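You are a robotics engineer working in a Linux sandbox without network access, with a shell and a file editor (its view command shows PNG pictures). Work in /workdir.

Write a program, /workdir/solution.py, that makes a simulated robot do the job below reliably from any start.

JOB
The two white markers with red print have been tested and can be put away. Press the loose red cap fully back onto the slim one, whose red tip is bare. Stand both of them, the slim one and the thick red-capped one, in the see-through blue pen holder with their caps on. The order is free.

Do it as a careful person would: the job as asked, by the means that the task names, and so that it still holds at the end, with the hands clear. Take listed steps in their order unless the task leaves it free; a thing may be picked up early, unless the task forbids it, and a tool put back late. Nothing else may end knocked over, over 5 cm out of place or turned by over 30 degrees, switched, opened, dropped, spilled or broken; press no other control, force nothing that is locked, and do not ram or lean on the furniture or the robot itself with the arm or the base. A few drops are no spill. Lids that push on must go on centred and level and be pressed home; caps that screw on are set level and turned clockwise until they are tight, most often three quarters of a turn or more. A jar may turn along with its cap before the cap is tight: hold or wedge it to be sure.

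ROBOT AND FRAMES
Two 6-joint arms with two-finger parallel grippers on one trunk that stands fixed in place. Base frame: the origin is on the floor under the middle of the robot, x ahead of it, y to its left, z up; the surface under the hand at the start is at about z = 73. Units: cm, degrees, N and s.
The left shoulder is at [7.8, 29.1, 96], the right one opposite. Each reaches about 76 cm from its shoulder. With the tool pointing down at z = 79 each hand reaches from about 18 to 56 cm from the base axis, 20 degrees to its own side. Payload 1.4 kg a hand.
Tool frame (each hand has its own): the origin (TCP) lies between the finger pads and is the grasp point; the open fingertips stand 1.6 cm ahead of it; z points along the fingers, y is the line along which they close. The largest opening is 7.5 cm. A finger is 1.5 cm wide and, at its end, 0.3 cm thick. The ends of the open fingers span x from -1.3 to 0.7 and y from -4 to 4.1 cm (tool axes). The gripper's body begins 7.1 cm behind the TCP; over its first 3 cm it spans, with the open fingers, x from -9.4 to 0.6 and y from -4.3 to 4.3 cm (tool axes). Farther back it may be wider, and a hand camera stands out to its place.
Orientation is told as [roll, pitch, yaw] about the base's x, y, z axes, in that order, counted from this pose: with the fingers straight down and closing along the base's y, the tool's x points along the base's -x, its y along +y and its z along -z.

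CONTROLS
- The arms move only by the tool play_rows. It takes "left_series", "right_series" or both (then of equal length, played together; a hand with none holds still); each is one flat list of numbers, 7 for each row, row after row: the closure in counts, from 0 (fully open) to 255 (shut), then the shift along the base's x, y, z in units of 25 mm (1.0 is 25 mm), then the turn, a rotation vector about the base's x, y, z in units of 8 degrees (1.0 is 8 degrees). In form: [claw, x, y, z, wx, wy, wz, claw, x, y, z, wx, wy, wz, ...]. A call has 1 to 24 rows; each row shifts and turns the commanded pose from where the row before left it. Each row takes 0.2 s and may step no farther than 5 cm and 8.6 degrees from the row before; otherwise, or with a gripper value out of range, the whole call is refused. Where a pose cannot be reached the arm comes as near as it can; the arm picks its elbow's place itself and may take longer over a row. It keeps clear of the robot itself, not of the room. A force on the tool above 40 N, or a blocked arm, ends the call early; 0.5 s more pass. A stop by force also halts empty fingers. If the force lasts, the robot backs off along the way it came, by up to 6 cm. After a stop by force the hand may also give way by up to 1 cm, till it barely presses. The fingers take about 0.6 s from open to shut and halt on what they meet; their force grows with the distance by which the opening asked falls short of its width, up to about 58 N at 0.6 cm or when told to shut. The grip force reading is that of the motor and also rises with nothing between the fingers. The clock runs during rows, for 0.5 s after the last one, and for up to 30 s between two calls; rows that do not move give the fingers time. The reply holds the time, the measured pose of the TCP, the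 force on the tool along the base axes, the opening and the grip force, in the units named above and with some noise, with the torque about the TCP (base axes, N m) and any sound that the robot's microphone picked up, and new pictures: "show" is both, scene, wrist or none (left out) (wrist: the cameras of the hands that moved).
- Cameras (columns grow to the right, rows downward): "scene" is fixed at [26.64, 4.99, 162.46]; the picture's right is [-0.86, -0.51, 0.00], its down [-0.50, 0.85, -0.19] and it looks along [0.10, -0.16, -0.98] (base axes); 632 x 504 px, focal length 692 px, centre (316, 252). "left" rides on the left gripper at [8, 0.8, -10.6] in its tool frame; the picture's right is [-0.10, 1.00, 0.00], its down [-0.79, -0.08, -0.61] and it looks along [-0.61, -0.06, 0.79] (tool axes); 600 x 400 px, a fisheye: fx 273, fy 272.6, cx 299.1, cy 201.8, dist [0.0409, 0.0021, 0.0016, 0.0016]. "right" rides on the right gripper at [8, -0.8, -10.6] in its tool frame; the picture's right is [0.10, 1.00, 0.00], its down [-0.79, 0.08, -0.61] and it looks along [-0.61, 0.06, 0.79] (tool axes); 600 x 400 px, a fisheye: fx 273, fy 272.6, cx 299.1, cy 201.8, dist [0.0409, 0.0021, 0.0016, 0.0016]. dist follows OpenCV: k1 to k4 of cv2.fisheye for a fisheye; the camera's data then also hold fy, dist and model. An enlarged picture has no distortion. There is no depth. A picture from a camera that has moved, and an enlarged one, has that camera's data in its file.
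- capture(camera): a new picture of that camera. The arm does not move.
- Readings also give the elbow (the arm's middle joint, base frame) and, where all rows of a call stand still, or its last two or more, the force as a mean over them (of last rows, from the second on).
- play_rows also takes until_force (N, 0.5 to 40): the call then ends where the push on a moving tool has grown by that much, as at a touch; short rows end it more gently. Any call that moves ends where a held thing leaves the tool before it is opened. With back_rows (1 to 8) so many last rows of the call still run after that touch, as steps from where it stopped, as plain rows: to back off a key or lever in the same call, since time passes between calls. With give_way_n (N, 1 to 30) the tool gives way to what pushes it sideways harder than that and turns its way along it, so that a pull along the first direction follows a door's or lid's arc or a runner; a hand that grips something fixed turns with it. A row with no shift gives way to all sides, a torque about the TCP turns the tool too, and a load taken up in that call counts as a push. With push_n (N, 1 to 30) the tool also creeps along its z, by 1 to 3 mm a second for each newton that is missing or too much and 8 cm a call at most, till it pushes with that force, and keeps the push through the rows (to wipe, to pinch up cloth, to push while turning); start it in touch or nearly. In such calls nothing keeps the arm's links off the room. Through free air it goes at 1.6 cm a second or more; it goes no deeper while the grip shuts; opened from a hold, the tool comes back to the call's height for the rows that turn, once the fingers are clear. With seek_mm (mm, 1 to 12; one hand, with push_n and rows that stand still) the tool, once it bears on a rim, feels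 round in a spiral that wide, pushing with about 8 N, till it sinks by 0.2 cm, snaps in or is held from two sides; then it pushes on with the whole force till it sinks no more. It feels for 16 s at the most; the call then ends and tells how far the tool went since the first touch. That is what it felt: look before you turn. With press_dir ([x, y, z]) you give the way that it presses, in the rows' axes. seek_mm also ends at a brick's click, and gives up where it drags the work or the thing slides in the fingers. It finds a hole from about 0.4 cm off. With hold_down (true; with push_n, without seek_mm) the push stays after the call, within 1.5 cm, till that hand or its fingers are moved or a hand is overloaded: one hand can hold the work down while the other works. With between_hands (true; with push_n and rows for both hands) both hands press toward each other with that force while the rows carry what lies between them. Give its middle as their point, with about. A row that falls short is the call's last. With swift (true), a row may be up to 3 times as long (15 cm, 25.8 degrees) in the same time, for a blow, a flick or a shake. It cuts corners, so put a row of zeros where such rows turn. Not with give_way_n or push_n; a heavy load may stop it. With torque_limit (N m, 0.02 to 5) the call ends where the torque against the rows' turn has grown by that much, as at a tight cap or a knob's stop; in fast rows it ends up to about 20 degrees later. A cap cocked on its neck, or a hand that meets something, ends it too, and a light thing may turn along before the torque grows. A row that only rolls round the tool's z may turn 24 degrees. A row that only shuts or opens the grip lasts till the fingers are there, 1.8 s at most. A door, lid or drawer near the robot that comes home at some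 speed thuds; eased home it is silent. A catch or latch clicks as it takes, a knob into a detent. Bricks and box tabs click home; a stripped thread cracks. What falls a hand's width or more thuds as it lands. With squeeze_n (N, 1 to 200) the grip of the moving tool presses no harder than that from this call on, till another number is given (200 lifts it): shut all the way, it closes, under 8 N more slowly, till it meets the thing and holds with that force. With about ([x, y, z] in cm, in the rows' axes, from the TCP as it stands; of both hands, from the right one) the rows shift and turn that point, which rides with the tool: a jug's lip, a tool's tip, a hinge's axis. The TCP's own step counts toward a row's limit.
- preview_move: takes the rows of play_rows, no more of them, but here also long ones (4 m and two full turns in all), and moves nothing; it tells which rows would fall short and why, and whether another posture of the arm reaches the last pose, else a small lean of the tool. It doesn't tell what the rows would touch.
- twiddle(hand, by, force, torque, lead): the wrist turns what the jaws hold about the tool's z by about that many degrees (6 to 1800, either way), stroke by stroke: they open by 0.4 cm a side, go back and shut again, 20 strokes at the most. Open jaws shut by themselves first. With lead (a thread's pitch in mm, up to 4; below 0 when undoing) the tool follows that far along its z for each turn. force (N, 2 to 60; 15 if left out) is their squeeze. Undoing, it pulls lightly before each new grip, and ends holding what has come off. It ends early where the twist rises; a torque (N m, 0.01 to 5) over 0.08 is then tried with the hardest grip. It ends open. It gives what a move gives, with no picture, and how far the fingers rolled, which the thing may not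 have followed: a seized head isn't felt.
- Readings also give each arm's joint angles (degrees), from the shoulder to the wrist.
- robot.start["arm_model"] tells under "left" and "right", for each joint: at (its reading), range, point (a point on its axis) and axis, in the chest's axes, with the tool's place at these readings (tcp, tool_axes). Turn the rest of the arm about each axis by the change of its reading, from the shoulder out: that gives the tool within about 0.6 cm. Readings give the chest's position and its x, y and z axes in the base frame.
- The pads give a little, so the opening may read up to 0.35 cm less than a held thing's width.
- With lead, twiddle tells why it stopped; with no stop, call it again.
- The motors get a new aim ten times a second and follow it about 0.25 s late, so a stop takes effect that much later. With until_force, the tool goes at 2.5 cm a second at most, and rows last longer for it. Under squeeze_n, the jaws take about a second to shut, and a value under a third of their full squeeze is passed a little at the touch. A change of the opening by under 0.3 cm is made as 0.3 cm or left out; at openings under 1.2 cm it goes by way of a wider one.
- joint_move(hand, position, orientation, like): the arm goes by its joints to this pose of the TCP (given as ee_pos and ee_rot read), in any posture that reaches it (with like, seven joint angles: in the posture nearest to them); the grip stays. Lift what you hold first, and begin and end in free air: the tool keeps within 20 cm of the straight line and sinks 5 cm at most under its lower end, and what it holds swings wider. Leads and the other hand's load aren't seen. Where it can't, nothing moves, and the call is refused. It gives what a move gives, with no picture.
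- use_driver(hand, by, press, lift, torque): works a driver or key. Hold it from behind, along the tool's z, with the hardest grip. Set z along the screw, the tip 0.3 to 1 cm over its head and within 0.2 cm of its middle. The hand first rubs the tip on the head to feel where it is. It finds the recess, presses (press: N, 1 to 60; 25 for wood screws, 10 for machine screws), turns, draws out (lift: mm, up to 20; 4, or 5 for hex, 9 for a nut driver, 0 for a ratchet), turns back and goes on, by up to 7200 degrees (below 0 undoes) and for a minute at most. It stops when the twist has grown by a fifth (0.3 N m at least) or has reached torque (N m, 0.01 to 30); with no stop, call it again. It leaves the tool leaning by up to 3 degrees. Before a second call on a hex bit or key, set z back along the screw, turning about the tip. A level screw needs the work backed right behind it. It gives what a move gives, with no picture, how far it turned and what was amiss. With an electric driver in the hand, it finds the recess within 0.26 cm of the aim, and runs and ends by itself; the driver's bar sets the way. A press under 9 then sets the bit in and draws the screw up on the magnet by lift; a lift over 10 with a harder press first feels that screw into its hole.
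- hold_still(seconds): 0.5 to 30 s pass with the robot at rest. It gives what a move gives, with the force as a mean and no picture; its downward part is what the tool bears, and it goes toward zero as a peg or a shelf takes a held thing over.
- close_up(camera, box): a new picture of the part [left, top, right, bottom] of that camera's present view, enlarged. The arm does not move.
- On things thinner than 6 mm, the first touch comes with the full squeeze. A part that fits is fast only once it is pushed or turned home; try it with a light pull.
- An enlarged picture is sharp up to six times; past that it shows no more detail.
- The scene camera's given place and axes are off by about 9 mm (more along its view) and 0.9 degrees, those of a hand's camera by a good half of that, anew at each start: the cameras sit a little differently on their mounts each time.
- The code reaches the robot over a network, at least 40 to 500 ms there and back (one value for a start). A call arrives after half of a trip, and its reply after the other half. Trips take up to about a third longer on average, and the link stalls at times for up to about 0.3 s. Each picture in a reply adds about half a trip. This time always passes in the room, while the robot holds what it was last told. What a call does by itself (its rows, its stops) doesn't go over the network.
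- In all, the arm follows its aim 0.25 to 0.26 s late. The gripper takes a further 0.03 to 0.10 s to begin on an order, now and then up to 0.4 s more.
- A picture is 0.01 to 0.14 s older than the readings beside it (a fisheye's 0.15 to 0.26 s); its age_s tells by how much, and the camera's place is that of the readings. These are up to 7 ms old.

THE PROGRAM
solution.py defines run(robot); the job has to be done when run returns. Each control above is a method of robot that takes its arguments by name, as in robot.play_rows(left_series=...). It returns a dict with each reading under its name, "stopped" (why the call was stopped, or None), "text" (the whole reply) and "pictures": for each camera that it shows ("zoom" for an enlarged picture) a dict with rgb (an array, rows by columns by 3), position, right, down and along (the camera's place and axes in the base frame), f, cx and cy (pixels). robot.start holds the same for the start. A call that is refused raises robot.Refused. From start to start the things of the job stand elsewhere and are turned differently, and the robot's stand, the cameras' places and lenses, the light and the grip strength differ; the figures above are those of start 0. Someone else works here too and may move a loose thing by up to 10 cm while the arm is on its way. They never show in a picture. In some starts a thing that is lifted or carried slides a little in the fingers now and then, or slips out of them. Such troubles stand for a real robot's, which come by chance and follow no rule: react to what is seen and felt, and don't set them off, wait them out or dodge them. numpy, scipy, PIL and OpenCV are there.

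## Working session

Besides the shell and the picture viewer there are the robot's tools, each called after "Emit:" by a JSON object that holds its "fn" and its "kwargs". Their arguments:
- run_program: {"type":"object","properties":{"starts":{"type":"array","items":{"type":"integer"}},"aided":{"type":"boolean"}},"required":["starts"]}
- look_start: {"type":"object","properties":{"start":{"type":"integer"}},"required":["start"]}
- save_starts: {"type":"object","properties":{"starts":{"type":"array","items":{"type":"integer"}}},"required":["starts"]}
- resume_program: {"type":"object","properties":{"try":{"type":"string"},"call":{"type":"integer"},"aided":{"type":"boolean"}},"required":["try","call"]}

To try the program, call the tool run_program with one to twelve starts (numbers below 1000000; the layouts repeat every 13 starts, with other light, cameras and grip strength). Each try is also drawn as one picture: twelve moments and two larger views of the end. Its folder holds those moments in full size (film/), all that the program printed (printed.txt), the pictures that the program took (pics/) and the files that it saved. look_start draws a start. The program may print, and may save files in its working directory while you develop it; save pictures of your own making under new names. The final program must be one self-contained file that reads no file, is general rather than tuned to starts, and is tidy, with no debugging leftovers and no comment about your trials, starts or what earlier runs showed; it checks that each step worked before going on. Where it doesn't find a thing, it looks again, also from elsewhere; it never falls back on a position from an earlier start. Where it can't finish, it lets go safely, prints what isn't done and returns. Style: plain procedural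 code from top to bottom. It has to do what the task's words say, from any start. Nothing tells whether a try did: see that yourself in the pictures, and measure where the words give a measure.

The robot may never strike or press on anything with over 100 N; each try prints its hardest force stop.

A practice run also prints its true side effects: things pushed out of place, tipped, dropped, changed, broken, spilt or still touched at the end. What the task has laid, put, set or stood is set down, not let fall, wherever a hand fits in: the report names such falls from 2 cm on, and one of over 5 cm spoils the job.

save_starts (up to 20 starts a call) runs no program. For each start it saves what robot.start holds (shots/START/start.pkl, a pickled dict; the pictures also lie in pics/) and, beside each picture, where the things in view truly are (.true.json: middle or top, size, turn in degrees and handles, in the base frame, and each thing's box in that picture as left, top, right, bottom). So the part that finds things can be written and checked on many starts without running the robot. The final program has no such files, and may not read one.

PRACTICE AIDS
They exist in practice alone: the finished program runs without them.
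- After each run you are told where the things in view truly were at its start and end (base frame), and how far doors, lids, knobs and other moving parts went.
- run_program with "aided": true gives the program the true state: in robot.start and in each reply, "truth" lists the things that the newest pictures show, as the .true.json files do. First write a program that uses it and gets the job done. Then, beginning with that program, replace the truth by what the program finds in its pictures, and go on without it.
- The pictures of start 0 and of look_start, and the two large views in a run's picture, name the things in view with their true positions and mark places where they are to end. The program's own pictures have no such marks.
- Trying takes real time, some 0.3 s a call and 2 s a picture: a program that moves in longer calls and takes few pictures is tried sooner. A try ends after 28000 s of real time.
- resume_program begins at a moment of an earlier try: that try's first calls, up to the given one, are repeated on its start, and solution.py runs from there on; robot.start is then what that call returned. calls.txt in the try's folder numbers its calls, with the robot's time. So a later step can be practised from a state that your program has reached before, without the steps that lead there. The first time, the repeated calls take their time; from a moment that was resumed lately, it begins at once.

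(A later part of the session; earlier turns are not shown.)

```bash
cd /workdir && cat src/f_job.py src/g_run.py
```

```text
# ---------------------------------------------------------------- taking and putting down

def reach_for(hand, held, side):
    """Bring the open fingers round a thing on the desk, guided by the hand's camera. Returns the tool's pose there, or None."""
    thing, spheres = state["things"][held["name"]], hand_spheres(OPENING)
    p, R = raised(placing_pose(held, thing["foot"], thing["axis"], side), 7)
    away = unit(across(p - state["holder"]["top"], UP))  # till its camera has seen the thing, the hand may be centimetres off
    aside = min((0, 1.5, 3), key=lambda d: risk(hand, (p + d * away, R), 0, spheres) + d / 15)
    set_opening(hand, OPENING)
    if not travel(hand, (p + aside * away, R)):
        return None
    looks = [(3, 1.3, [0.9, 0.5, 0.25, 0.12]), (1.5, 0.4, [0.4, 0.2, 0.1, 0.06]), (0, 0.3, [0.25, 0.12, 0.06])]
    for height, spread, bands in looks if stands(thing) else looks[:2]:
        view = look_closely(hand, ends(thing), 2.5 + 2 * spread)
        shift, swing = ([0.6, spread, spread], [3, 3]) if stands(thing) else ([spread, spread, 0.6], [2 + 2 * spread, 2])
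        fits = [fit_thing(view, thing, shift, swing, some) for some in (bands, bands[-2:])]  # glare may mislead wide bands
        thing = max(fits, key=lambda fit: fit["score"])
        debug("   pick", show(thing), "at", hand_pose(hand)[0], "aside", aside)
        pose = placing_pose(held, thing["foot"], thing["axis"], side)
        if thing["score"] < SEEN or not steer(hand, raised(pose, height), 1.5):
            return None
        if height < 3 and not settle(hand, raised(pose, height), 0.25, 3):
            return None
    if stands(thing):
        debug("   off", np.linalg.norm(pose[0] - hand_pose(hand)[0]))
        return pose if np.linalg.norm(pose[0] - hand_pose(hand)[0]) < 0.6 else None
    height = lower(hand, pose, 2.5)
    debug("   touch", height)
    return raised(pose, height) if height is not None and -2.3 < height < 1.45 else None


def fits_fingers(hand, name):
    """Are the fingers as far apart as this thing is thick?"""
    return abs(finger_gap(hand) - 2 * RADIUS[name] + 0.1) < 0.35


def pick(hand, held, side):
    """Take a thing off the desk with that grip."""
    name, pose = held["name"], reach_for(hand, held, side)
    if pose:
        if name == "cap":
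            grip(hand, 0, 20)
        grip(hand, 0)
    debug("   gap", finger_gap(hand))
    if not fits_fingers(hand, name):
        grip(hand, OPENING)
        rise(hand, 5)
        return False
    del state["things"][name]
    state["held"][hand] = held
    rise(hand, 4.5)
    if state["held"][hand] and not check_grip(hand, 0.25):
        set_down(hand, pose)
    return state["held"][hand] is not None


def set_down(hand, pose):
    """From just above the pose, lower the held thing till the desk bears it, let go and rise."""
    steer(hand, raised(pose, 1.8))
    height = lower(hand, pose, 1.5)
    debug("   set down", height)
    relax(hand)
    state["held"][hand] = None
    grip(hand, OPENING)
    rise(hand, 5)


def put_down(hand, grips):
    """Put the held thing on a free part of the desk, if possible where one of the grips can take it."""
    place = best_place(hand, grips)
    debug("put down", place and place[0])
    if place and travel(hand, raised(place[1], 4)):
        set_down(hand, place[1])
    return not state["held"][hand]


def take(name, grips):
    """Take the thing with one of the grips. Where these are cramped, first move it to a better place."""
    thing = state["things"][name]
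    grasp, easy = best_grasp(thing, grips), best_grasp(thing, moving_grips(thing))
    debug("take", name, grasp, "easy", easy and easy[0])
    if easy and (not grasp or grasp[0] > easy[0] + (3 if name == "cap" else 1)):
        debug("stage", name, easy)
        if not (pick(*easy[1:]) and put_down(easy[1], grips) and find_again([name])):
            return False
        grasp = best_grasp(state["things"][name], grips)
        debug("take", name, grasp)
    return bool(grasp) and pick(*grasp[1:])


def holding(name):
    """The hand that holds the thing, if any."""
    return next((hand for hand in HANDS if state["held"][hand] and state["held"][hand]["name"] == name), None)


def find_again(wanted, others=()):
    """Survey the desk for all that should lie on it, then for others. True if the holder and the wanted things are known."""
    names = [name for name in ("thick", "slim") if name not in state["stored"] and (name == "thick" or state["capped"])]
    names += [] if state["capped"] else ["bare", "cap"]
    survey([name for name in (*names, *others) if not holding(name)], [name for name in wanted if not holding(name)])
    debug("SURVEY", state["holder"] and state["holder"]["top"], [show(t) for t in state["things"].values()])
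    debug_truth("red ink", "slim permanent marker cap", "pen holder")
    return state["holder"] is not None and all(name in state["things"] or holding(name) for name in wanted)


# ---------------------------------------------------------------- the cap onto the slim marker

def take_marker_and_cap():
    """The cap into the left hand and the bare marker into the right."""
    if not find_again(["bare", "cap"]):
        return False
    state["snapped"] = False
    if not holding("cap") and not take("cap", capping_grips() if stands(state["things"]["cap"]) else righting_grips()):
        return False
    if holding("cap") == "right" or state["held"]["left"]["axis"][2] > -0.8:
        put_down(holding("cap"), capping_grips())
        return False
    park("left")
    return holding("cap") and (holding("bare") or take("bare", standing_grips("right", "bare")))


def stand_marker(spot, side):
    """Stand the bare marker on its butt, still in the right hand, so that the desk takes the push."""
    if not (travel("right", raised(placing_pose(state["held"]["right"], spot, UP, side), 4.5)) and check_grip("right")):
        return False
    pose = placing_pose(state["held"]["right"], spot, UP, side)
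    height = lower("right", pose, 2) if steer("right", raised(pose, 3)) else None
    debug("stand", height)
    return height is not None and height > -1.8


def bring_cap(side):
    """Bring the cap roughly over the nib, by the left hand's camera. Returns the marker as that camera has it."""
    marker = in_hand("right")
    pose = placing_pose(state["held"]["left"], along(marker, NIB + 3), UP, side)
    beyond = unit(across(-pose[1][:, 0], UP))  # from here the cap does not hide the nib from the camera
    if not (travel("left", (pose[0] + 1.2 * beyond, pose[1])) and check_grip("left")):
        return None
    view = look_closely("left", [along(marker, 8), along(marker, NIB)], 5)
    normal = np.cross(UP, along(marker, NIB) - view["position"])
    marker = fit_thing(view, marker, [0.9, 1.6, 1.6], [4, 2], [0.25, 0.15, 0.08, 0.05], normal, (CLEAR, NIB))
    debug("   nib for left", show(marker), "for right", show(in_hand("right")))
    if marker["score"] < SEEN:
        return None
    pose = placing_pose(state["held"]["left"], along(marker, NIB + 2.2), UP, side)
    return marker if settle("left", pose, 0.3, 2) else None


def sight_of_cap(camera, marker, cap, mouth, spread):
    """The marker as that hand's camera sees it, and the sight of the cap's mouth from the marker's axis at `mouth`.

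    What the camera's own hand holds is well known; the other thing is searched within spread. None if one is not seen."""
    view = look_closely(camera, [along(marker, CLEAR), along(cap, 2.5)], 1 + 2 * spread)
    normal = np.cross(UP, along(marker, mouth) - view["position"])
    own, foreign = ([0.2, 0.15, 0.1], [1.5, 1]), ([spread] * 3, [4, 2])
    bands = [0.25, 0.15, 0.08, 0.04]
    marker_spread = ([0.05, spread / 2, 0.05], [0.2, 0.2]) if mouth < NIB else own if camera == "right" else foreign
    if camera == "left" or mouth > NIB - 1:  # lower down, the cap and the fingers hide the marker from the right camera
        marker = fit_thing(view, marker, *marker_spread, bands, normal, (CLEAR, min(NIB, mouth - 0.6)))
    cap = fit_thing(view, cap, *(own if camera == "left" else foreign), bands, normal, (0, CLIP))
    debug("   sight", camera, show(marker), show(cap))
    if marker["score"] < AS_EXPECTED or cap["score"] < PARTLY_HIDDEN:
        return None
    point = along(marker, mouth)
    return marker, ((point if camera == "left" else cap["foot"]) - view["position"], cap["foot"] - point, cap["axis"] - marker["axis"])


def thread_cap(marker_for_left):
    """Lead the cap's mouth over the nib, down the cone and onto the neck, sighting it with both cameras at each halt.

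    Returns the marker's axis as the left hand has to follow it; None if the cap does not get onto the neck."""
    halts, tolerances = (NIB + 1, NIB - 0.5, NECK + 0.3, NECK - 0.6), (0.25, 0.15, 0.09)
    skew = np.zeros(3)  # how far the cap drifts aside for each centimetre that it rises
    mouth, halt, risen = NIB + 2.2, 0, 0.0
    cap = dict(in_hand("left"), foot=along(in_hand("right"), mouth))
    for i in range(20):
        right = sight_of_cap("right", in_hand("right"), cap, mouth, 0.3 if i else 0.7)
        left = sight_of_cap("left", marker_for_left, in_hand("left"), mouth, 0.3)
        if not (right and left):
            return None
        marker, marker_for_left, axis = right[0], left[0], right[0]["axis"]
        state["held"]["right"] = to_tool(marker, hand_pose("right"))
        offset, lean = offset_by_sights([right[1], left[1]], 0.1)
        skew += across(along(marker, mouth) + offset - cap["foot"], axis) * risen / (risen ** 2 + 1.5)
        cap = make_thing("cap", along(marker, mouth) + offset, axis)
        mouth, miss, way = mouth + offset @ axis, across(offset, axis), unit(axis - skew)
        debug("thread", "halt", halt, "mouth", mouth, "miss", miss, np.linalg.norm(miss), "lean", angle(axis + lean, axis), "way", way)
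        debug_truth("red ink slim permanent marker", "slim permanent marker cap")
        if mouth < NECK - 0.3:
            return way
        (p, R), pivot = hand_pose("left"), in_hand("left")["foot"]
        if halt < 2:  # lower down, too little of the marker shows to tell how the cap leans from it
            in_line = aligning(axis + lean, axis) @ R
        stuck = halt and mouth > halts[halt] + 0.3 or halt == 3
        centred = not stuck and np.linalg.norm(miss) < tolerances[halt] and np.linalg.norm(turn_vector(in_line @ R.T)) < 3
        onward = centred and mouth < halts[halt] + 0.4
        halt += 1 if onward else -1 if stuck else 0
        pose = pivot + in_line @ R.T @ (p - pivot) - miss + (halts[halt] - mouth) * way, in_line
        if not (lower("left", pose, 0, way) is not None if onward else settle("left", pose, 0.06, 3)):
            return None
        moved = in_hand("left")["foot"] - pivot
        risen = moved @ axis
        cap["foot"], mouth = cap["foot"] + moved + skew * risen, mouth + risen
    return None


def cap_on_marker():
    """The cap as the right hand's camera shows it on the marker in that hand; None if it is not there."""
    marker = in_hand("right")
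    guess = make_thing("cap", along(marker, SHOULDER + 0.3), marker["axis"])
    view = look_closely("right", [along(marker, 8), along(guess, CAP_LENGTH)], 1)
    normal = np.cross(UP, guess["foot"] - view["position"])
    cap = fit_thing(view, guess, [0.5, 0.1, 0.1], [2, 1], [0.4, 0.2, 0.1, 0.05], normal)
    debug("   seat", show(cap), (cap["foot"] - marker["foot"]) @ marker["axis"])
    return cap if cap["score"] > AS_EXPECTED else None


def press_cap(way):
    """Push the cap along the marker's axis, harder step by step till it is heard to snap, and ease off again."""
    p, R = hand_pose("left")
    if lower("left", (p - 0.7 * way, R), 0, way) is None:
        return
    start, mouth, drift = hand_pose("left"), in_hand("left")["foot"], np.zeros(3)
    for force in (7, 14, 21, 28):
        offset = start[0] - hand_pose("left")[0]
        drift += 0.5 * across(offset, way)
        pushed = push("left", (start[0] + drift - way * (offset @ way), start[1]), mouth, -force * way)
        debug("   press", force, hand_pose("left")[0] - start[0], "F", state["reply"]["left_ft_force"], "R", hand_pose("right")[0])
        if not pushed or state["snapped"] and force > 20:
            break
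    push("left", (start[0] - way * ((start[0] - hand_pose("left")[0]) @ way) / 2, start[1]), mouth, 0 * way)


def join_cap_and_marker():
    """With both in hand: stand the marker, press the cap on, and let go of the cap if it has snapped home."""
    plan = best_capping()
    debug("capping", plan)
    if not plan:
        put_down("right", standing_grips("right", "bare"))
        return
    _, spot, marker_side, cap_side = plan
    if not stand_marker(spot, marker_side):
        return
    debug_save("align", plan=plan)
    marker = bring_cap(cap_side)
    way = marker and thread_cap(marker)
    if way is not None:
        press_cap(way)
    if state["snapped"]:
        state["held"]["left"] = None
        grip("left", OPENING)
    rise("left", 5.5, 1.0)
    debug_truth("red ink slim permanent marker", "slim permanent marker cap")
    loose = not state["snapped"] and not holding("cap") and holding("bare") and cap_on_marker()
    if loose:  # the cap has slid out of the fingers onto the neck
        state["things"]["cap"] = loose
        pick("left", capping_grips()[0][2], cap_side)


def cap_marker():
    """One attempt to press the cap onto the slim marker."""
    if take_marker_and_cap():
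        join_cap_and_marker()
    park("left")
    state["capped"] = state["snapped"] and (not holding("bare") or cap_on_marker() is not None)
    if state["capped"] and holding("bare"):
        state["held"]["right"]["name"] = "slim"
    return state["capped"]


# ---------------------------------------------------------------- a marker into the holder

def reach_for_marker(hand, held, side):
    """Bring the open fingers round the cap of the marker that the other hand holds upright. True if they are there."""
    giver = other_hand(hand)
    marker = in_hand(giver)
    set_opening(hand, OPENING + 0.5)
    if not travel(hand, drawn_back(placing_pose(held, marker["foot"], marker["axis"], side), 8)):
        return False
    view = look_closely(hand, [along(marker, 7), ends(marker)[1]], 6)
    normal = np.cross(UP, ends(marker)[1] - view["position"])
    marker = fit_thing(view, marker, [0.8, 1.8, 1.6], [4, 1], [0.9, 0.5, 0.25, 0.12], normal, (CLEAR, LENGTH[held["name"]]))
    debug("   offered", show(marker), "for giver", show(in_hand(giver)))
    for distance, spread in ((4, 0.8), (1.5, 0.3), (0, 0.2)):
        if marker["score"] < SEEN or not state["held"][giver]:
            return False
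        view = look_closely(hand, ends(marker), 2)
        marker = fit_thing(view, marker, [0.3, 0.3, spread], [2, 6 * spread], [0.3, 0.15, 0.08], normal, None, 11.5)
        pose = placing_pose(held, marker["foot"], marker["axis"], side)
        debug("   take over", show(marker), "at", hand_pose(hand)[0])
        if marker["score"] < SEEN or not settle(hand, drawn_back(pose, distance), 0.2 + distance / 10):
            return False
    debug("   off", np.linalg.norm(pose[0] - hand_pose(hand)[0]))
    return np.linalg.norm(pose[0] - hand_pose(hand)[0]) < 0.6


def hand_over(taker, held):
    """Pass a marker from the hand that has its middle to the taker, from which it then hangs by its cap."""
    giver, plan = other_hand(taker), best_handover(taker, held)
    debug("handover", plan and [plan[0], plan[1][0], plan[2]], held)
    if not plan:
        put_down(giver, standing_grips(giver, held["name"]))
        return False
    if not (travel(giver, plan[1]) and check_grip(giver)):
        return False
    debug_save("handover", plan=plan)
    if reach_for_marker(taker, held, plan[2]):
        grip(taker, 0)
    debug("   gap", finger_gap(taker))
    if fits_fingers(taker, held["name"]):
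        state["held"][giver], state["held"][taker] = None, held
    free = giver if state["held"][taker] else taker
    grip(free, OPENING)
    steer(free, drawn_back(hand_pose(free), 5))
    return check_grip(taker, 0.15)


def take_by_cap(name):
    """Get the marker to hang by its cap from a hand that reaches the holder."""
    plan = storing_grip(name) if holding(name) or find_again([name]) else None
    if not plan:
        return False
    _, taker, held = plan
    grips = standing_grips(other_hand(taker), name)
    if holding(name) == taker:
        return hangs(taker) or (put_down(taker, grips) and take_by_cap(name))
    return (holding(name) or take(name, grips)) and hand_over(taker, held)


def sight_of_holder(hand, offset):
    """The other hand's sight of the carried marker's butt from a compartment's mouth; None if it does not see both."""
    marker, known = in_hand(hand), state["holder"]
    view = look_closely(other_hand(hand), [known["top"], along(marker, 9)], 7)
    holder = fit_holder(view, known["top"], 7, 3, known["spin"])
    seen = fit_upright_marker(view, dict(marker, foot=marker["foot"] + 0.5 * (holder["top"] - known["top"])))
    debug("   watch", holder, show(seen), "own", show(marker))
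    debug_truth("red ink", "pen holder")
    if holder["score"] < FOUND or seen["score"] < AS_EXPECTED or np.linalg.norm(seen["foot"] - holder["top"]) > 12.5:
        return None
    upright = aligning(holder["axis"], UP)
    offset = turn(UP, holder["spin"] - known["spin"]) @ offset
    return upright @ (seen["foot"] - view["position"]), upright @ (seen["foot"] - holder["top"]) - offset, upright @ seen["axis"] - UP


def enter_holder(hand, offset, side, lookouts):
    """Bring the marker's butt through a compartment's mouth. Returns the tool's pose for the butt at the rim, or None."""
    for _ in range(3):
        sights = [travel(other_hand(hand), pose) and sight_of_holder(hand, offset) for pose in lookouts]
        if not all(sights) or not state["held"][hand]:
            return None
        lookouts = lookouts[::-1]
        miss, lean = offset_by_sights(sights, 0.4)
        butt = in_hand(hand)["foot"]
        if np.linalg.norm((butt - miss - state["holder"]["top"] - offset)[:2]) > 4:
            return None
        for part in (1, 0.5, 0):  # the lean is taken out as far as the arm reaches
            held = to_tool(make_thing(state["held"][hand]["name"], butt, UP + part * lean), hand_pose(hand))
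            pose = placing_pose(held, butt - miss, UP, side)
            if min(joint_margin(hand, raised(pose, height)) for height in (miss[2], HOLDER_FLOOR - RIM)) > 0:
                break
        debug("   part", part)
        if not (steer(hand, raised(pose, max(miss[2], 1.5))) and settle(hand, raised(pose, 1.5), 0.25, 2)):
            return None
        sight = state["held"][hand] and sight_of_holder(hand, offset)
        if not sight:
            return None
        expected = to_base(held, hand_pose(hand))["foot"] - to_base(held, pose)["foot"]
        surprise = across(sight[1] - expected, unit(sight[0]))
        debug("enter", "miss", miss, "surprise", surprise)
        if np.linalg.norm(surprise) < 0.9:
            pose = pose[0] - surprise, pose[1]
            height = lower(hand, pose, 1.8, UP, 0.5)
            debug("   rim", height)
            debug_truth("red ink", "pen holder")
            if height is None or height < -1.5:
                return height and pose
            rise(hand, 2)
    return None


def stand_in_holder(hand, bottom):
    """Lower the marker to the holder's floor, let go and draw back. False if it does not get down."""
    for height in (6.5, 4, 1.5):
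        if not steer(hand, raised(bottom, height)) or hand_pose(hand)[0][2] > bottom[0][2] + height + 0.8:
            break
    height = lower(hand, bottom, 1.5)
    debug("   floor", height)
    debug_truth("red ink", "pen holder")
    if state["held"][hand] and hand_pose(hand)[0][2] > bottom[0][2] + 1.1 + 0.2 * state["failures"]:
        return False
    relax(hand)
    state["held"][hand] = None
    grip(hand, OPENING - 0.8)
    steer(hand, raised(drawn_back(hand_pose(hand), 5), 1))
    return True


def seen_in_holder(camera, name):
    """Does the camera show the marker's cap standing out of its compartment?"""
    known, depth = state["holder"], RIM - HOLDER_FLOOR
    view = look_closely(camera, [known["top"], known["top"] + 4 * UP], 7)
    holder = fit_holder(view, known["top"], 7, 3, known["spin"])
    mouth = holder["top"] + state["stored"][name]
    guess = make_thing(name, mouth - depth * holder["axis"], holder["axis"])
    normal = unit(np.cross(UP, mouth - view["position"]))
    fit = fit_thing(view, guess, [0.3, 0.6, 0.6], [5, 4], [0.5, 0.25, 0.12], normal, (depth, LENGTH[name]))
    debug("   in holder", camera, holder["score"], show(fit), (along(fit, depth) - mouth) @ normal, (along(fit, depth) - mouth)[2])
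    return holder["score"] > FOUND and fit["score"] > SEEN and abs((along(fit, depth) - mouth) @ normal) < 2


def store_marker(name):
    """One attempt to stand a capped marker in the holder."""
    if not (take_by_cap(name) and find_again([]) and holding(name)):
        return False
    hand = holding(name)
    watcher = other_hand(hand)
    plan = best_insertion(hand, state["held"][hand])
    debug("insertion", hand, plan)
    if plan:
        _, offset, side = plan
        over = placing_pose(state["held"][hand], state["holder"]["top"] + offset + (7.5 if state["stored"] else 5) * UP, UP, side)
        plan = best_lookouts(watcher, over)
        debug("lookouts", plan and [plan[0], plan[1][0], plan[2][0]])
    if not (plan and travel(hand, over) and check_grip(hand)):
        return False
    debug_save("insert", plan=plan)
    set_opening(watcher, 7.5)
    at_rim = enter_holder(hand, offset, side, plan[1:])
    released = at_rim and stand_in_holder(hand, raised(at_rim, HOLDER_FLOOR - RIM))
    if released:
        state["stored"][name] = offset
    elif state["held"][hand]:
        rise(hand, max(0.0, over[0][2] - hand_pose(hand)[0][2]))
    confirmed = released and seen_in_holder(watcher, name)
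    park(watcher)
    return confirmed or (released and name not in look_for_strays([name]))


def look_for_strays(names):
    """Which of these markers lie on the desk after all? They no longer count as stored."""
    find_again([], names)
    strays = [name for name in names if name in state["things"]]
    for name in strays:
        del state["stored"][name]
    return strays


# ---------------------------------------------------------------- the job

def begin(robot):
    start = robot.start
    state.clear()
    state.update(robot=robot, reply=start, cameras=start["pictures"], things={}, holder=None, free=None,
                 stored={}, capped=False, snapped=False, failures=0, dice=np.random.default_rng(0),
                 arm={}, aim={}, slack={}, claw={}, mount={}, lens={}, held=dict.fromkeys(HANDS))
    for hand in HANDS:
        picture = start["pictures"][hand]
        p, R = hand_pose(hand)
        take_aim(hand)
        state["arm"][hand] = make_arm(start, hand)
        state["claw"][hand] = 0
        state["mount"][hand] = mount_error(make_view(picture), (p, R))
        state["lens"][hand] = R.T @ (picture["position"] - p) + state["mount"][hand], camera_axes(picture) @ R


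def attempt(tries, step, *arguments):
    """Try a step till it works, so many times at most."""
    for failures in range(tries):
        state["failures"] = failures
        try:
            if step(*arguments):
                return True
        except state["robot"].Refused as refusal:
            print("A call was refused:", refusal)
        debug("FAILED", step.__name__, arguments)
    return False


def empty_hands():
    """Put down what the hands still hold: on a free part of the desk, else right below."""
    for hand in HANDS:
        if state["held"][hand] and not attempt(3, put_down, hand, []):
            lowest = min(end[2] for end in ends(in_hand(hand)))
            set_down(hand, raised(hand_pose(hand), DESK + 0.5 - lowest))
        park(hand)
    return True


def run(robot):
    begin(robot)
    for _ in range(ROUNDS):
        if "thick" not in state["stored"]:
            attempt(TRIES, store_marker, "thick")
            attempt(2, empty_hands)
        if not state["capped"] and not attempt(TRIES, cap_marker):
            attempt(2, empty_hands)
        if state["capped"] and "slim" not in state["stored"]:
            attempt(TRIES, store_marker, "slim")
            attempt(2, empty_hands)
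        attempt(1, look_for_strays, list(state["stored"]))
        if len(state["stored"]) == 2:
            break
    debug_truth("red ink", "slim permanent marker cap", "pen holder")
    if not state["capped"]:
        print("Not done: the cap is not on the slim marker.")
    for name in ("thick", "slim"):
        if name not in state["stored"]:
            print(f"Not done: the {name} marker does not stand in the holder.")
```

```bash
cd /workdir && cat dev/log.sh; dev/log.sh 038_start731 200 | head -150
```

```text
#!/bin/bash
f=$(ls runs/$1/log.txt runs/$1/*/log.txt runs/$1/printed.txt 2>/dev/null | head -1)
grep -v "steer\|KEYS\|stops so far: ., the hardest at .. N.$\|find scene\|   holder {\| seam \| watch \|travel" $f | sed 's/name: //g; s/, score: 1.0//g; s/axis: //g; s/foot: //g; s/[()]//g; s/  */ /g' | cut -c1-${2:-200}
[0|0] FAULTS [thick_holder, bare_moved]
[0|0] mount [ 0.34 0.16 -0.51] 0.51
[0|0] mount [-0.07 0.28 0.14] 0.44
[4|7] clip [-1. 0. 0.]
[4|8] widths [1.29, 0.99]
[4|8] SURVEY [51.6 -5.16 83.9 ] [thick mid [41.18 4.75 73.85] axis [-0.03 -1. 0. ] score 0.71, bare mid [ 41.1 -12.04 73.65] axis [-0.02 -1. 0. ] score 0.89, cap mid [30.96 -3.22 75.15] axis [0. 0. 1.
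[4|8] take thick 1.74, right, {thick, [-7.35, 0. , 3.57], [ 0.94, 0. , -0.34]}, [-1. , 0.03, 0. ] easy 1.73
[14|10] pick thick mid [39.47 5.2 74.37] axis [-0.03 -1. 0. ] score 0.87 at [41.61 3.48 82.38] aside 0
[17|12] pick thick mid [39.4 5.59 73.92] axis [-0.03 -1. -0.02] score 0.73 at [39.1 4.14 78.2 ] aside 0
[27|19] touch 0.19
[28|20] gap 1.53
[30|22] grip right {thick, [-7.35, 0. , 3.57], [ 0.94, 0. , -0.34]} -> {thick, [-7.38, 0.05, 3.71], [ 0.94, 0.02, -0.34], score: 0.58} gap 1.53
[30|22] handover [0.45, [29.25, -3.01, 87.69], [1., 0., 0.]] {thick, [11.26, 0. , 4.91], [-0.94, 0. , -0.34]}
[38|24] grip right {thick, [-7.38, 0.05, 3.71], [ 0.94, 0.02, -0.34], score: 0.58} -> {thick, [-7.62, -0.1 , 3.86], [ 0.94, 0.02, -0.33], score: 0.55} gap 1.53
[42|26] offered thick mid [28.73 -2.98 87.31] axis [-0.13 0.01 0.99] score 0.94 for giver thick mid [28.81 -1.96 86.31] axis [-0.02 0.01 1. ] score 0.56
[42|27] take over thick mid [28.71 -3.07 87.32] axis [-0.13 0.01 0.99] score 0.76 at [28.9 6.46 94.66]
[46|29] take over thick mid [28.59 -3.07 87.58] axis [-0.12 0.01 0.99] score 0.79 at [27.66 1.61 93.86]
[48|31] take over thick mid [28.57 -3.1 87.56] axis [-0.12 0.01 0.99] score 0.78 at [27.78 -0.88 93.37]
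[50|32] off 0.11
[52|33] gap 1.67
[55|36] grip left {thick, [11.26, 0. , 4.91], [-0.94, 0. , -0.34]} -> {thick, [11.18, -0.02, 4.87], [-0.94, 0. , -0.34], score: 0.60} gap 1.67
[62|42] clip [-1. 0. 0.]
[62|43] clip [1. 0.05 0. ]
[62|43] SURVEY [51.6 -5.16 83.9 ] [bare mid [ 41.1 -12.04 73.65] axis [-0.02 -1. 0. ] score 0.89, cap mid [30.95 -3.22 75.15] axis [0. 0. 1.] score 0.95]
[62|43] insertion left 3.85, [ 0.02, -2.46, 0. ], [0.87, 0.5 , 0. ]
[62|43] lookouts [4.08, [ 47.36, -17.52, 96.57], [35.36, -8.27, 98.57]]
[69|44] FAULT thick_holder
[74|47] DROPPED left
[74|47] FAILED store_marker thick,
[77|56] clip [-1. -0.05 0. ]
[77|57] clip [ 0.95 -0.31 0. ]
[88|60] find right rough 0.57 thick mid [66.01 0.13 73.85] axis [-0.91 -0.41 0. ] score 0.32
[88|61] find right rough 0.36 thick mid [57.36 34.66 73.85] axis [ 0.23 -0.97 0. ] score 0.24
[88|62] find right rough 0.35 thick mid [ 60.45 -21.77 73.85] axis [-0.97 -0.22 0. ] score 0.29
[88|63] find right rough 0.25 thick mid [ 60.54 -19.92 73.85] axis [ 0.94 -0.35 0. ] score 0.14
[96|67] find left rough 0.45 thick mid [ 64.06 -22.78 73.85] axis [ 0.38 -0.92 0. ] score 0.23
[96|68] find left rough 0.38 thick mid [ 61.43 -26.06 73.85] axis [ 0.78 -0.63 0. ] score 0.24
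[96|69] find left rough 0.29 thick mid [59.96 32.87 73.85] axis [-0.99 -0.13 0. ] score 0.35
[96|70] find left rough 0.26 thick mid [64.28 34.03 73.85] axis [0.99 0.12 0. ] score 0.32
[106|74] find right rough 0.32 thick mid [59.66 38.71 73.85] axis [ 0.58 -0.82 0. ] score 0.18
[106|75] find right rough 0.27 thick mid [ 60.81 -22.64 73.85] axis [-1. -0.06 0. ] score 0.18
[106|76] find right rough 0.26 thick mid [ 59.63 -19.38 73.85] axis [ 0.88 -0.48 0. ] score 0.16
[114|80] find left rough 0.46 thick mid [39.71 -8.23 73.85] axis [0.04 1. 0. ] score 0.32
[118|81] SURVEY [51.63 -5.18 83.9 ] [bare mid [ 41.1 -12.04 73.65] axis [-0.02 -1. 0. ] score 0.89, cap mid [30.95 -3.23 75.15] axis [0. 0. 1.] score 0.95]
[118|81] FAILED store_marker thick,
[118|89] clip [-1. 0. 0.]
[118|90] clip [-0.63 0.78 0. ]
[128|93] find right rough 0.56 thick mid [65.27 -0.16 73.85] axis [-0.92 -0.39 0. ] score 0.35
[128|94] find right rough 0.39 thick mid [39.88 -9.5 73.85] axis [0.12 0.99 0. ] score 0.29
[128|95] find right rough 0.38 thick mid [ 40.06 -11.71 73.85] axis [ 0.01 -1. 0. ] score 0.29
[128|96] find right rough 0.36 thick mid [57.07 36.02 73.85] axis [ 0.12 -0.99 0. ] score 0.27
[137|100] find left rough 0.47 thick mid [ 65.21 -24.98 73.85] axis [ 0.43 -0.9 0. ] score 0.24
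[137|101] find left rough 0.4 thick mid [ 60.94 -26.14 73.85] axis [ 0.75 -0.66 0. ] score 0.23
[137|102] find left rough 0.29 thick mid [59.99 32.86 73.85] axis [-0.99 -0.13 0. ] score 0.33
[146|106] find right rough 0.33 thick mid [58.54 36.77 73.85] axis [ 0.48 -0.88 0. ] score 0.17
[146|107] find right rough 0.28 thick mid [ 60.81 -22.6 73.85] axis [-1. -0.06 0. ] score 0.18
[146|108] find right rough 0.25 thick mid [ 59.58 -19.35 73.85] axis [ 0.88 -0.48 0. ] score 0.16
[154|112] find left rough 0.46 thick mid [39.74 -8.48 73.85] axis [0.04 1. 0. ] score 0.32
[154|113] find left rough 0.4 thick mid [ 58.37 -21.28 73.85] axis [-0.44 -0.9 0. ] score 0.43
[158|114] SURVEY [51.63 -5.17 83.9 ] [bare mid [ 41.09 -12.04 73.65] axis [-0.02 -1. 0. ] score 0.89, cap mid [30.98 -3.23 75.15] axis [0. 0. 1.] score 0.95]
[158|114] FAILED store_marker thick,
[158|122] clip [-1. 0. 0.]
[158|123] clip [-0.54 0.84 0. ]
[169|126] find right rough 0.56 thick mid [65.21 -0.17 73.85] axis [-0.91 -0.41 0. ] score 0.38
[169|127] find right rough 0.37 thick mid [56.97 36.07 73.85] axis [ 0.12 -0.99 0. ] score 0.27
[169|128] find right rough 0.35 thick mid [ 60.46 -21.74 73.85] axis [-0.97 -0.23 0. ] score 0.29
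[169|129] find right rough 0.24 thick mid [ 60.57 -19.87 73.85] axis [ 0.93 -0.36 0. ] score 0.14
[178|133] find left rough 0.4 thick mid [ 61.15 -26.31 73.85] axis [ 0.76 -0.65 0. ] score 0.23
[178|134] find left rough 0.3 thick mid [59.98 32.87 73.85] axis [-0.99 -0.13 0. ] score 0.33
[186|138] find right rough 0.33 thick mid [58.59 36.89 73.85] axis [ 0.49 -0.87 0. ] score 0.17
[186|139] find right rough 0.28 thick mid [ 60.64 -22.61 73.85] axis [-1. -0.06 0. ] score 0.18
[186|140] find right rough 0.24 thick mid [ 59.58 -19.37 73.85] axis [ 0.88 -0.48 0. ] score 0.16
[194|144] find left rough 0.46 thick mid [39.68 -8.54 73.85] axis [0.04 1. 0. ] score 0.32
[198|145] SURVEY [51.63 -5.18 83.9 ] [bare mid [ 41.09 -12.05 73.65] axis [-0.02 -1. 0. ] score 0.89, cap mid [30.96 -3.22 75.15] axis [0. 0. 1.] score 0.95]
[198|145] FAILED store_marker thick,
[198|153] clip [-1. 0. 0.]
[198|154] clip [0.84 0.54 0. ]
[208|157] find right rough 0.56 thick mid [65.32 -0.1 73.85] axis [-0.91 -0.42 0. ] score 0.40
[208|158] find right rough 0.37 thick mid [57.21 35.24 73.85] axis [ 0.2 -0.98 0. ] score 0.27
[208|159] find right rough 0.35 thick mid [ 60.26 -21.84 73.85] axis [-0.97 -0.23 0. ] score 0.30
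[208|160] find right rough 0.24 thick mid [ 60.58 -19.91 73.85] axis [ 0.93 -0.36 0. ] score 0.14
[217|164] find left rough 0.39 thick mid [ 61.01 -26.18 73.85] axis [ 0.75 -0.66 0. ] score 0.23
[217|165] find left rough 0.3 thick mid [57.63 32.42 73.85] axis [ 0.14 -0.99 0. ] score 0.25
[217|166] find left rough 0.29 thick mid [59.93 32.8 73.85] axis [-0.99 -0.13 0. ] score 0.33
[217|167] find left rough 0.25 thick mid [64.32 33.95 73.85] axis [0.99 0.12 0. ] score 0.32
[226|171] find right rough 0.33 thick mid [59. 37.96 73.85] axis [ 0.53 -0.85 0. ] score 0.16
[226|172] find right rough 0.29 thick mid [ 59.25 -22.82 73.85] axis [1. 0.04 0. ] score 0.17
[226|173] find right rough 0.25 thick mid [ 59.58 -19.42 73.85] axis [ 0.88 -0.47 0. ] score 0.16
[234|177] find left rough 0.46 thick mid [39.71 -8.36 73.85] axis [0.04 1. 0. ] score 0.32
[238|178] SURVEY [51.63 -5.17 83.9 ] [bare mid [ 41.09 -12.04 73.65] axis [-0.02 -1. 0. ] score 0.89, cap mid [30.97 -3.23 75.15] axis [0. 0. 1.] score 0.95]
[238|178] FAILED store_marker thick,
[238|186] clip [-1. 0. 0.]
[238|187] clip [ 0.95 -0.31 0. ]
[248|190] find right rough 0.56 thick mid [64.89 -0.35 73.85] axis [-0.91 -0.41 0. ] score 0.41
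[248|191] find right rough 0.39 thick mid [39.85 -9.48 73.85] axis [0.12 0.99 0. ] score 0.31
[248|192] find right rough 0.39 thick mid [ 40.01 -11.68 73.85] axis [ 0. -1. 0.] score 0.29
[248|193] find right rough 0.37 thick mid [57.09 35.3 73.85] axis [ 0.2 -0.98 0. ] score 0.26
[257|197] find left rough 0.47 thick mid [ 64.76 -24.2 73.85] axis [ 0.43 -0.9 0. ] score 0.24
[257|198] find left rough 0.39 thick mid [ 61.1 -26.11 73.85] axis [ 0.75 -0.66 0. ] score 0.24
[257|199] find left rough 0.3 thick mid [66.16 33.57 73.85] axis [ 0.13 -0.99 0. ] score 0.25
[257|200] find left rough 0.29 thick mid [59.84 32.8 73.85] axis [-0.99 -0.12 0. ] score 0.33
[267|204] find right rough 0.33 thick mid [58.55 36.78 73.85] axis [ 0.49 -0.87 0. ] score 0.17
[267|205] find right rough 0.28 thick mid [ 59.22 -22.79 73.85] axis [1. 0.04 0. ] score 0.17
[267|206] find right rough 0.24 thick mid [ 59.53 -19.3 73.85] axis [ 0.88 -0.48 0. ] score 0.16
[275|210] find left rough 0.46 thick mid [39.72 -8.53 73.85] axis [0.04 1. 0. ] score 0.33
[279|211] SURVEY [51.63 -5.17 83.9 ] [bare mid [ 41.09 -12.04 73.65] axis [-0.02 -1. 0. ] score 0.89, cap mid [30.96 -3.22 75.15] axis [0. 0. 1.] score 0.95]
[279|211] FAILED store_marker thick,
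[279|219] clip [-1. 0. 0.]
[279|220] clip [-0.67 0.74 0. ]
[279|220] SURVEY [51.63 -5.17 83.9 ] [bare mid [ 41.1 -12.04 73.65] axis [-0.02 -1. 0. ] score 0.89, cap mid [30.96 -3.23 75.15] axis [0. 0. 1.] score 0.95]
[279|220] take cap 1.04, left, {cap, [0.75, 0. , 3.6 ], [-0.37, 0. , -0.93]}, [ 0.5 , -0.87, 0. ] easy 1.04
[292|222] pick cap mid [29.64 -4.81 75.27] axis [0. 0.07 1. ] score 0.97 at [31.56 -2.69 83.89] aside 0
[295|224] pick cap mid [29.55 -4.78 75.39] axis [0. 0.07 1. ] score 0.91 at [30.07 -4.14 79.52] aside 0
[297|226] pick cap mid [29.53 -4.76 75.39] axis [0.01 0.07 1. ] score 0.92 at [30.07 -4.4 78.39] aside 0
[299|227] off 0.08
[304|229] gap 1.26
[305|231] grip left {cap, [0.75, 0. , 3.6 ], [-0.37, 0. , -0.93]} -> {cap, [0.77, 0.05, 3.64], [-0.37, 0. , -0.93], score: 0.95} gap 1.26
[311|232] take bare 0.95, right, {bare, [-7.35, 0. , 3.57], [ 0.94, 0. , -0.34]}, [-0.99, 0.02, -0.12] easy 0.31
[311|232] FAULT bare_moved
[315|234] pick bare mid [ 39.65 -10.56 73.21] axis [-0.03 -1. 0.01] score 0.64 at [37.17 -9.68 82. ] aside 0
[318|236] pick bare mid [ 39.83 -11.04 73.35] axis [-0.03 -1. -0.03] score 0.79 at [ 38.97 -12.57 76.7 ] aside 0
[328|244] touch 0.77
[330|245] gap 1.12
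[332|247] grip right {bare, [-7.35, 0. , 3.57], [ 0.94, 0. , -0.34]} -> {bare, [-6.85, 0.2 , 3.73], [ 0.93, 0. , -0.37], score: 0.62} gap 1.12
[332|247] capping 3.39, [31., -4., 73.], [0.95, 0.31, 0. ], [ 0.82, -0.57, 0. ]
[340|250] grip right {bare, [-6.85, 0.2 , 3.73], [ 0.93, 0. , -0.37], score: 0.62} -> {bare, [-7.16, 0.07, 3.93], [ 0.93, 0. , -0.36], score: 0.56} gap 1.12
[354|261] stand 0.12
[358|263] grip left {cap, [0.77, 0.05, 3.64], [-0.37, 0. , -0.93], score: 0.95} -> {cap, [0.8 , 0.05, 3.71], [-0.37, 0. , -0.93], score: 0.94} gap 1.26
[358|264] nib for left bare mid [30.65 -6.24 79.2 ] axis [-0.06 0.06 1. ] score 0.91 for right bare mid [31.1 -3.91 79.49] axis [ 0. -0.02 1. ] score 0.57
[361|266] sight right bare mid [31.1 -3.89 79.5 ] axis [ 0.01 -0.02 1. ] score 0.77 cap mid [31.25 -4.16 89.96] axis [0.01 0. 1. ] score 0.83
[361|267] sight left bare mid [30.49 -6.32 79.16] axis [-0.05 0.07 1. ] score 0.89 cap mid [30.14 -5.66 89.7 ] axis [0. 0. 1.] score 0.93
[361|267] offset [ 0.03 -0. -0.24] resid [-0.01 0.02 -0.01 -0.02] tilts [ 0.53 -4.66] lean [ 1.73 -5.13 0. ]
[361|267] thread halt 0 mouth 14.66 miss [ 0.03 -0.01 -0. ] 0.03 lean 5.39 way [ 0.01 -0.02 1. ]
[367|271] sight right bare mid [31.07 -3.83 79.52] axis [ 0.01 -0.02 1. ] score 0.78 cap mid [30.68 -3.33 88.13] axis [-0.01 -0.04 1. ] score 0.82
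[367|272] sight left bare mid [30.49 -6.47 79.22] axis [-0.05 0.08 1. ] score 0.83 cap mid [29.96 -5.26 88.57] axis [-0.03 0.09 1. ] score 0.95
[367|272] offset [-0.3 0.17 -0.17] resid [-0.01 0.02 -0.01 -0.02] tilts [-1.61 -0.6 ] lean [-0.99 -2.46 0. ]
[367|272] thread halt 0 mouth 13.25 miss [-0.3 0.17 0.01] 0.34 lean 2.65 way [-0.09 -0.01 1. ]
[373|276] sight right bare mid [31.07 -3.79 79.49] axis [ 0.01 -0.02 1. ] score 0.78 cap mid [31.01 -3.93 88.85] axis [ 0.03 -0.01 1. ] score 0.85
[373|277] sight left bare mid [30.47 -6.53 79.16] axis [-0.04 0.09 1. ] score 0.89 cap mid [30.18 -5.25 88.87] axis [-0.01 0.13 0.99] score 0.95
[373|277] offset [-0.2 0.01 0.03] resid [-0. 0.01 -0. -0.01] tilts [ 1.49 -0.37] lean [1.24 1.09 0. ]
[373|277] thread halt 0 mouth 13.61 miss [-0.2 0.01 0. ] 0.2 lean 1.65 way [-0.07 0. 1. ]
[379|282] sight right bare mid [31.08 -3.79 79.49] axis [ 0.01 -0.02 1. ] score 0.53 cap mid [31.39 -3.73 87.36] axis [ 0.01 -0.02 1. ] score 0.75
[379|283] sight left bare mid [30.37 -6.46 79.15] axis [-0.04 0.09 1. ] score 0.66 cap mid [30.57 -5.11 87.36] axis [-0.04 0.11 0.99] score 0.96
[379|283] offset [ 0.24 0.22 -0. ] resid [-0. 0. -0. -0.] tilts [0.25 0.37] lean [0.1 0.77 0. ]
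[379|283] thread halt 1 mouth 12.08 miss [0.24 0.22 0. ] 0.32 lean 0.77 way [-0.03 0. 1. ]
[385|287] sight right bare mid [31.09 -3.79 79.49] axis [ 0.01 -0.02 1. ] score 0.58 cap mid [30.89 -3.2 86.81] axis [-0.02 -0.04 1. ] score 0.74
[385|288] sight left bare mid [30.4 -6.48 79.15] axis [-0.04 0.09 1. ] score 0.73 cap mid [30.25 -5.29 87.52] axis [-0.03 0.09 1. ] score 0.96
[385|288] offset [-0.06 0.13 -0.01] resid [-0.01 0.02 -0.01 -0.02] tilts [-1.81 -0.35] lean [-1.28 -2.37 0. ]
[385|288] thread halt 1 mouth 12.18 miss [-0.06 0.12 0. ] 0.14 lean 2.69 way [-0.03 0. 1. ]
[392|293] sight right bare mid [31.1 -3.78 79.49] axis [ 0.01 -0.02 1. ] score 0.58 cap mid [30.99 -3.19 85.17] axis [-0.01 -0.07 1. ] score 0.68
```

```bash
cd /workdir && ls runs/038_start731 | grep -v "^arg_\|^fit_" | head -30; cat runs/038_start731/printed.txt; ls runs/038_start731/film
```

```text
calls.txt
film
film.png
log.txt
pics
printed.txt
solution.py
state_024_handover.pkl
state_261_align.pkl
state_312_handover.pkl
state_337_insert.pkl
state_356_insert.pkl
state_375_insert.pkl
state_407_insert.pkl
state_426_insert.pkl
state_445_insert.pkl
Not done: the thick marker does not stand in the holder.
Not done: the slim marker does not stand in the holder.
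00_0s.png
01_55s.png
02_108s.png
03_159s.png
04_239s.png
05_365s.png
06_509s.png
07_613s.png
08_701s.png
09_841s.png
10_1006s.png
11_1114s.png
```

```bash
cd /workdir && dev/log.sh 038_start731 220 | awk -F'[][|]' '$2>=420' | grep -v "find right\|find left\|clip" | head -90
```

```text
[421|312] grip right {slim, [-7.1 , 0.01, 4.06], [ 0.93, 0.01, -0.37], score: 0.57} -> {slim, [-7.33, -0. , 4.05], [ 0.94, 0.01, -0.35], score: 0.54} gap 1.12
[426|314] offered slim mid [29.13 -2.74 87.39] axis [-0.12 0.02 0.99] score 0.91 for giver slim mid [29.09 -1.93 86.57] axis [-0.01 0.02 1. ] score 0.55
[426|315] take over slim mid [29.11 -2.69 87.38] axis [-0.12 0.02 0.99] score 0.77 at [29.19 6.56 95.09]
[429|317] take over slim mid [28.97 -2.75 87.61] axis [-0.12 0.02 0.99] score 0.77 at [28.11 1.87 94.02]
[434|321] take over slim mid [28.89 -2.78 87.58] axis [-0.11 0.02 0.99] score 0.76 at [28.1 -0.4 93.38]
[437|323] off 0.2
[439|324] gap 1.39
[443|327] grip left {slim, [11.26, 0. , 4.91], [-0.94, 0. , -0.34]} -> {slim, [11.38, 0.07, 4.99], [-0.94, 0. , -0.35], score: 0.62} gap 1.39
[449|335] SURVEY [51.63 -5.17 83.9 ] []
[449|335] insertion left 3.25, [ 0.03, -2.46, 0. ], [0.87, 0.5 , 0. ]
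[449|335] lookouts [4.10, [ 47.39, -17.53, 96.57], [35.39, -8.28, 98.57]]
[457|337] grip left {slim, [11.38, 0.07, 4.99], [-0.94, 0. , -0.35], score: 0.62} -> {slim, [11.32, 0.11, 5.01], [-0.94, 0. , -0.35], score: 0.57} gap 1.39
[465|341] offset [ 0.86 -0.09 4.21] resid [ 0. 0.01 0. -0.01] tilts [ 1.87 -0.56] lean [1.85 0.55 0. ]
[465|341] part 1
[476|347] FAILED store_marker slim,
[479|354] SURVEY [51.64 -5.18 83.9 ] []
[479|354] insertion left 3.37, [ 0.03, -2.46, 0. ], [0.91, 0.42, 0. ]
[479|354] lookouts [4.03, [ 47.39, -17.55, 96.57], [ 32.91, -8.73, 104.42]]
[487|356] grip left {slim, [11.32, 0.11, 5.01], [-0.94, 0. , -0.35], score: 0.57} -> {slim, [11.34, 0.09, 5.03], [-0.93, -0. , -0.36], score: 0.57} gap 1.36
[494|360] offset [ 0.71 -0.02 3.93] resid [-0. -0.02 -0. 0.03] tilts [ 2.13 -0.6 ] lean [2.1 0.58 0. ]
[494|360] part 1
[505|366] FAILED store_marker slim,
[509|373] SURVEY [51.65 -5.27 83.9 ] []
[509|373] insertion left 3.33, [ 0.03, -2.46, 0. ], [0.64, 0.77, 0. ]
[509|373] lookouts [4.65, [ 49.62, -18.18, 96.57], [ 35.26, -15. , 104.42]]
[516|375] grip left {slim, [11.34, 0.09, 5.03], [-0.93, -0. , -0.36], score: 0.57} -> {slim, [11.31, 0.07, 5.01], [-0.93, -0. , -0.36], score: 0.53} gap 1.36
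[524|379] offset [0.97 0.07 3.78] resid [ 0. 0.01 0. -0.01] tilts [3.12 1.34] lean [ 2.67 -0.2 0. ]
[524|379] part 1
[529|383] enter miss [0.97 0.07 3.78] surprise [0.11 0.02 0.14]
[538|390] rim -1.83
[547|396] floor 2.44
[552|398] FAILED store_marker slim,
[555|405] SURVEY [51.35 -4.75 83.9 ] []
[555|405] insertion left 3.53, [-0.1 , -2.46, 0. ], [0.42, 0.91, 0. ]
[555|405] lookouts [5.59, [ 51.59, -17.82, 96.57], [ 34.86, -18.91, 101.57]]
[562|407] grip left {slim, [11.31, 0.07, 5.01], [-0.93, -0. , -0.36], score: 0.53} -> {slim, [11.35, 0. , 4.98], [-0.94, -0. , -0.35], score: 0.61} gap 1.36
[570|411] offset [ 1.15 -0.19 3.68] resid [ 0. 0.01 0. -0.01] tilts [1.54 1.25] lean [ 1.37 -0.42 -0. ]
[570|411] part 1
[580|417] FAILED store_marker slim,
[583|424] SURVEY [51.34 -4.75 83.9 ] []
[583|424] insertion left 3.31, [-0.1 , -2.46, 0. ], [0.82, 0.57, 0. ]
[583|424] lookouts [4.28, [ 47.1 , -17.12, 96.57], [ 31.01, -12.41, 101.57]]
[591|426] grip left {slim, [11.35, 0. , 4.98], [-0.94, -0. , -0.35], score: 0.61} -> {slim, [11.37, 0.06, 5.03], [-0.93, -0. , -0.36], score: 0.57} gap 1.36
[598|430] offset [ 0.8 -0.25 4.1 ] resid [-0. -0. -0. 0.] tilts [3.63 0.52] lean [3.27 0.17 0. ]
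[598|430] part 1
[609|436] FAILED store_marker slim,
[613|443] SURVEY [51.34 -4.75 83.9 ] []
[613|443] insertion left 3.34, [-0.1 , -2.46, 0. ], [0.97, 0.26, 0. ]
[613|443] lookouts [4.34, [ 46.67, -18.3 , 100.73], [ 35.89, -10.63, 98.57]]
[620|445] grip left {slim, [11.37, 0.06, 5.03], [-0.93, -0. , -0.36], score: 0.57} -> {slim, [11.27, 0.1 , 5.03], [-0.93, -0. , -0.36], score: 0.56} gap 1.36
[627|449] offset [0.6 0.01 4.39] resid [ 0. 0.01 0. -0.01] tilts [3.39 1.2 ] lean [ 2.88 -0.49 -0. ]
[627|449] part 1
[638|455] FAILED store_marker slim,
[638|455] put down 8.11
[653|463] set down 0.25
[662|477] SURVEY [51.33 -4.74 83.9 ] [thick mid [30.04 19.13 73.85] axis [ 0.03 -1. 0. ] score 0.69]
[662|477] FAILED look_for_strays [],
[662|487] SURVEY [51.33 -4.74 83.9 ] [thick mid [30.04 19.13 73.85] axis [ 0.03 -1. 0. ] score 0.70]
[662|487] take thick 17.37, right, {thick, [-7.35, 0. , 3.57], [ 0.94, 0. , -0.34]}, [-0.99, -0.03, 0.12] easy 0.07
[662|487] stage thick 0.06, left, {thick, [4.55, 0. , 1. ], [-1., 0., -0.]}, [1. , 0.03, 0. ]
[681|489] pick thick mid [28.91 17.81 73.2 ] axis [ 0. -1. -0.01] score 0.59 at [29.88 21.22 82.19] aside 0
[684|491] pick thick mid [28.67 17.77 73.22] axis [ 0. -1. 0.01] score 0.48 at [29.11 20.27 77.23] aside 0
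[692|497] touch 0.37
[694|498] gap 1.16
[698|500] FAILED store_marker thick,
[701|511] SURVEY [51.33 -4.74 83.9 ] [thick mid [31.15 19.05 73.85] axis [ 0.04 -1. 0. ] score 0.69]
[701|511] take thick 19.02, right, {thick, [-7.35, 0. , 3.57], [ 0.94, 0. , -0.34]}, [-1. , -0.04, 0. ] easy 0.21
[701|511] stage thick 0.21, left, {thick, [6.62, 0. , 1. ], [-1., 0., -0.]}, [1. , 0.04, 0. ]
[714|513] pick thick mid [30.02 17.65 73.06] axis [ 0.02 -1. -0. ] score 0.60 at [31.32 18.94 82.4 ] aside 0
[717|515] pick thick mid [29.8 17.65 73.11] axis [ 0.02 -1. 0.01] score 0.49 at [29.95 18.36 76.86] aside 0
[725|521] touch 0.46
[727|522] gap 1.16
[730|524] FAILED store_marker thick,
[774|559] SURVEY [51.33 -4.74 83.9 ] [thick mid [31.64 19.12 73.85] axis [ 0.04 -1. 0. ] score 0.69]
[774|559] take thick 18.77, right, {thick, [-7.35, 0. , 3.57], [ 0.94, 0. , -0.34]}, [-1. , -0.04, 0. ] easy 0.66
[774|559] stage thick 0.65, left, {thick, [-4.98, 0. , -0.25], [0.97, 0. , 0.26]}, [-0.99, -0.04, -0.12]
[778|561] pick thick mid [30.36 18.85 73.15] axis [ 0.02 -1. -0.01] score 0.66 at [31.45 21.33 82.16] aside 0
[781|563] pick thick mid [30.14 18.78 73.21] axis [ 0.02 -1. -0.01] score 0.50 at [30.29 20.59 77.31] aside 0
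[792|571] touch 0.58
[793|572] gap 1.16
[796|574] FAILED store_marker thick,
[817|592] SURVEY [51.33 -4.74 83.9 ] [thick mid [29.38 20.34 73.85] axis [ 0.02 -1. 0. ] score 0.63]
[817|592] take thick 43.92, right, {thick, [-7.35, 0. , 3.57], [ 0.94, 0. , -0.34]}, [-1. , -0.02, 0. ] easy 0.07
[817|592] stage thick 0.06, left, {thick, [4.55, 0. , 1. ], [-1., 0., -0.]}, [1. , 0.02, 0. ]
[821|594] pick thick mid [29.3 17.73 73.27] axis [ 0.01 -1. -0.01] score 0.65 at [29.29 22.42 82.3 ] aside 0
[824|596] pick thick mid [29.13 17.69 73.22] axis [ 0.01 -1. 0. ] score 0.49 at [29.3 20.19 77.21] aside 0
[832|602] touch 0.36
[834|603] gap 1.16
[837|605] FAILED store_marker thick,
[840|616] SURVEY [51.33 -4.74 83.9 ] [thick mid [31.13 18.97 73.85] axis [ 0.04 -1. 0. ] score 0.65]
```

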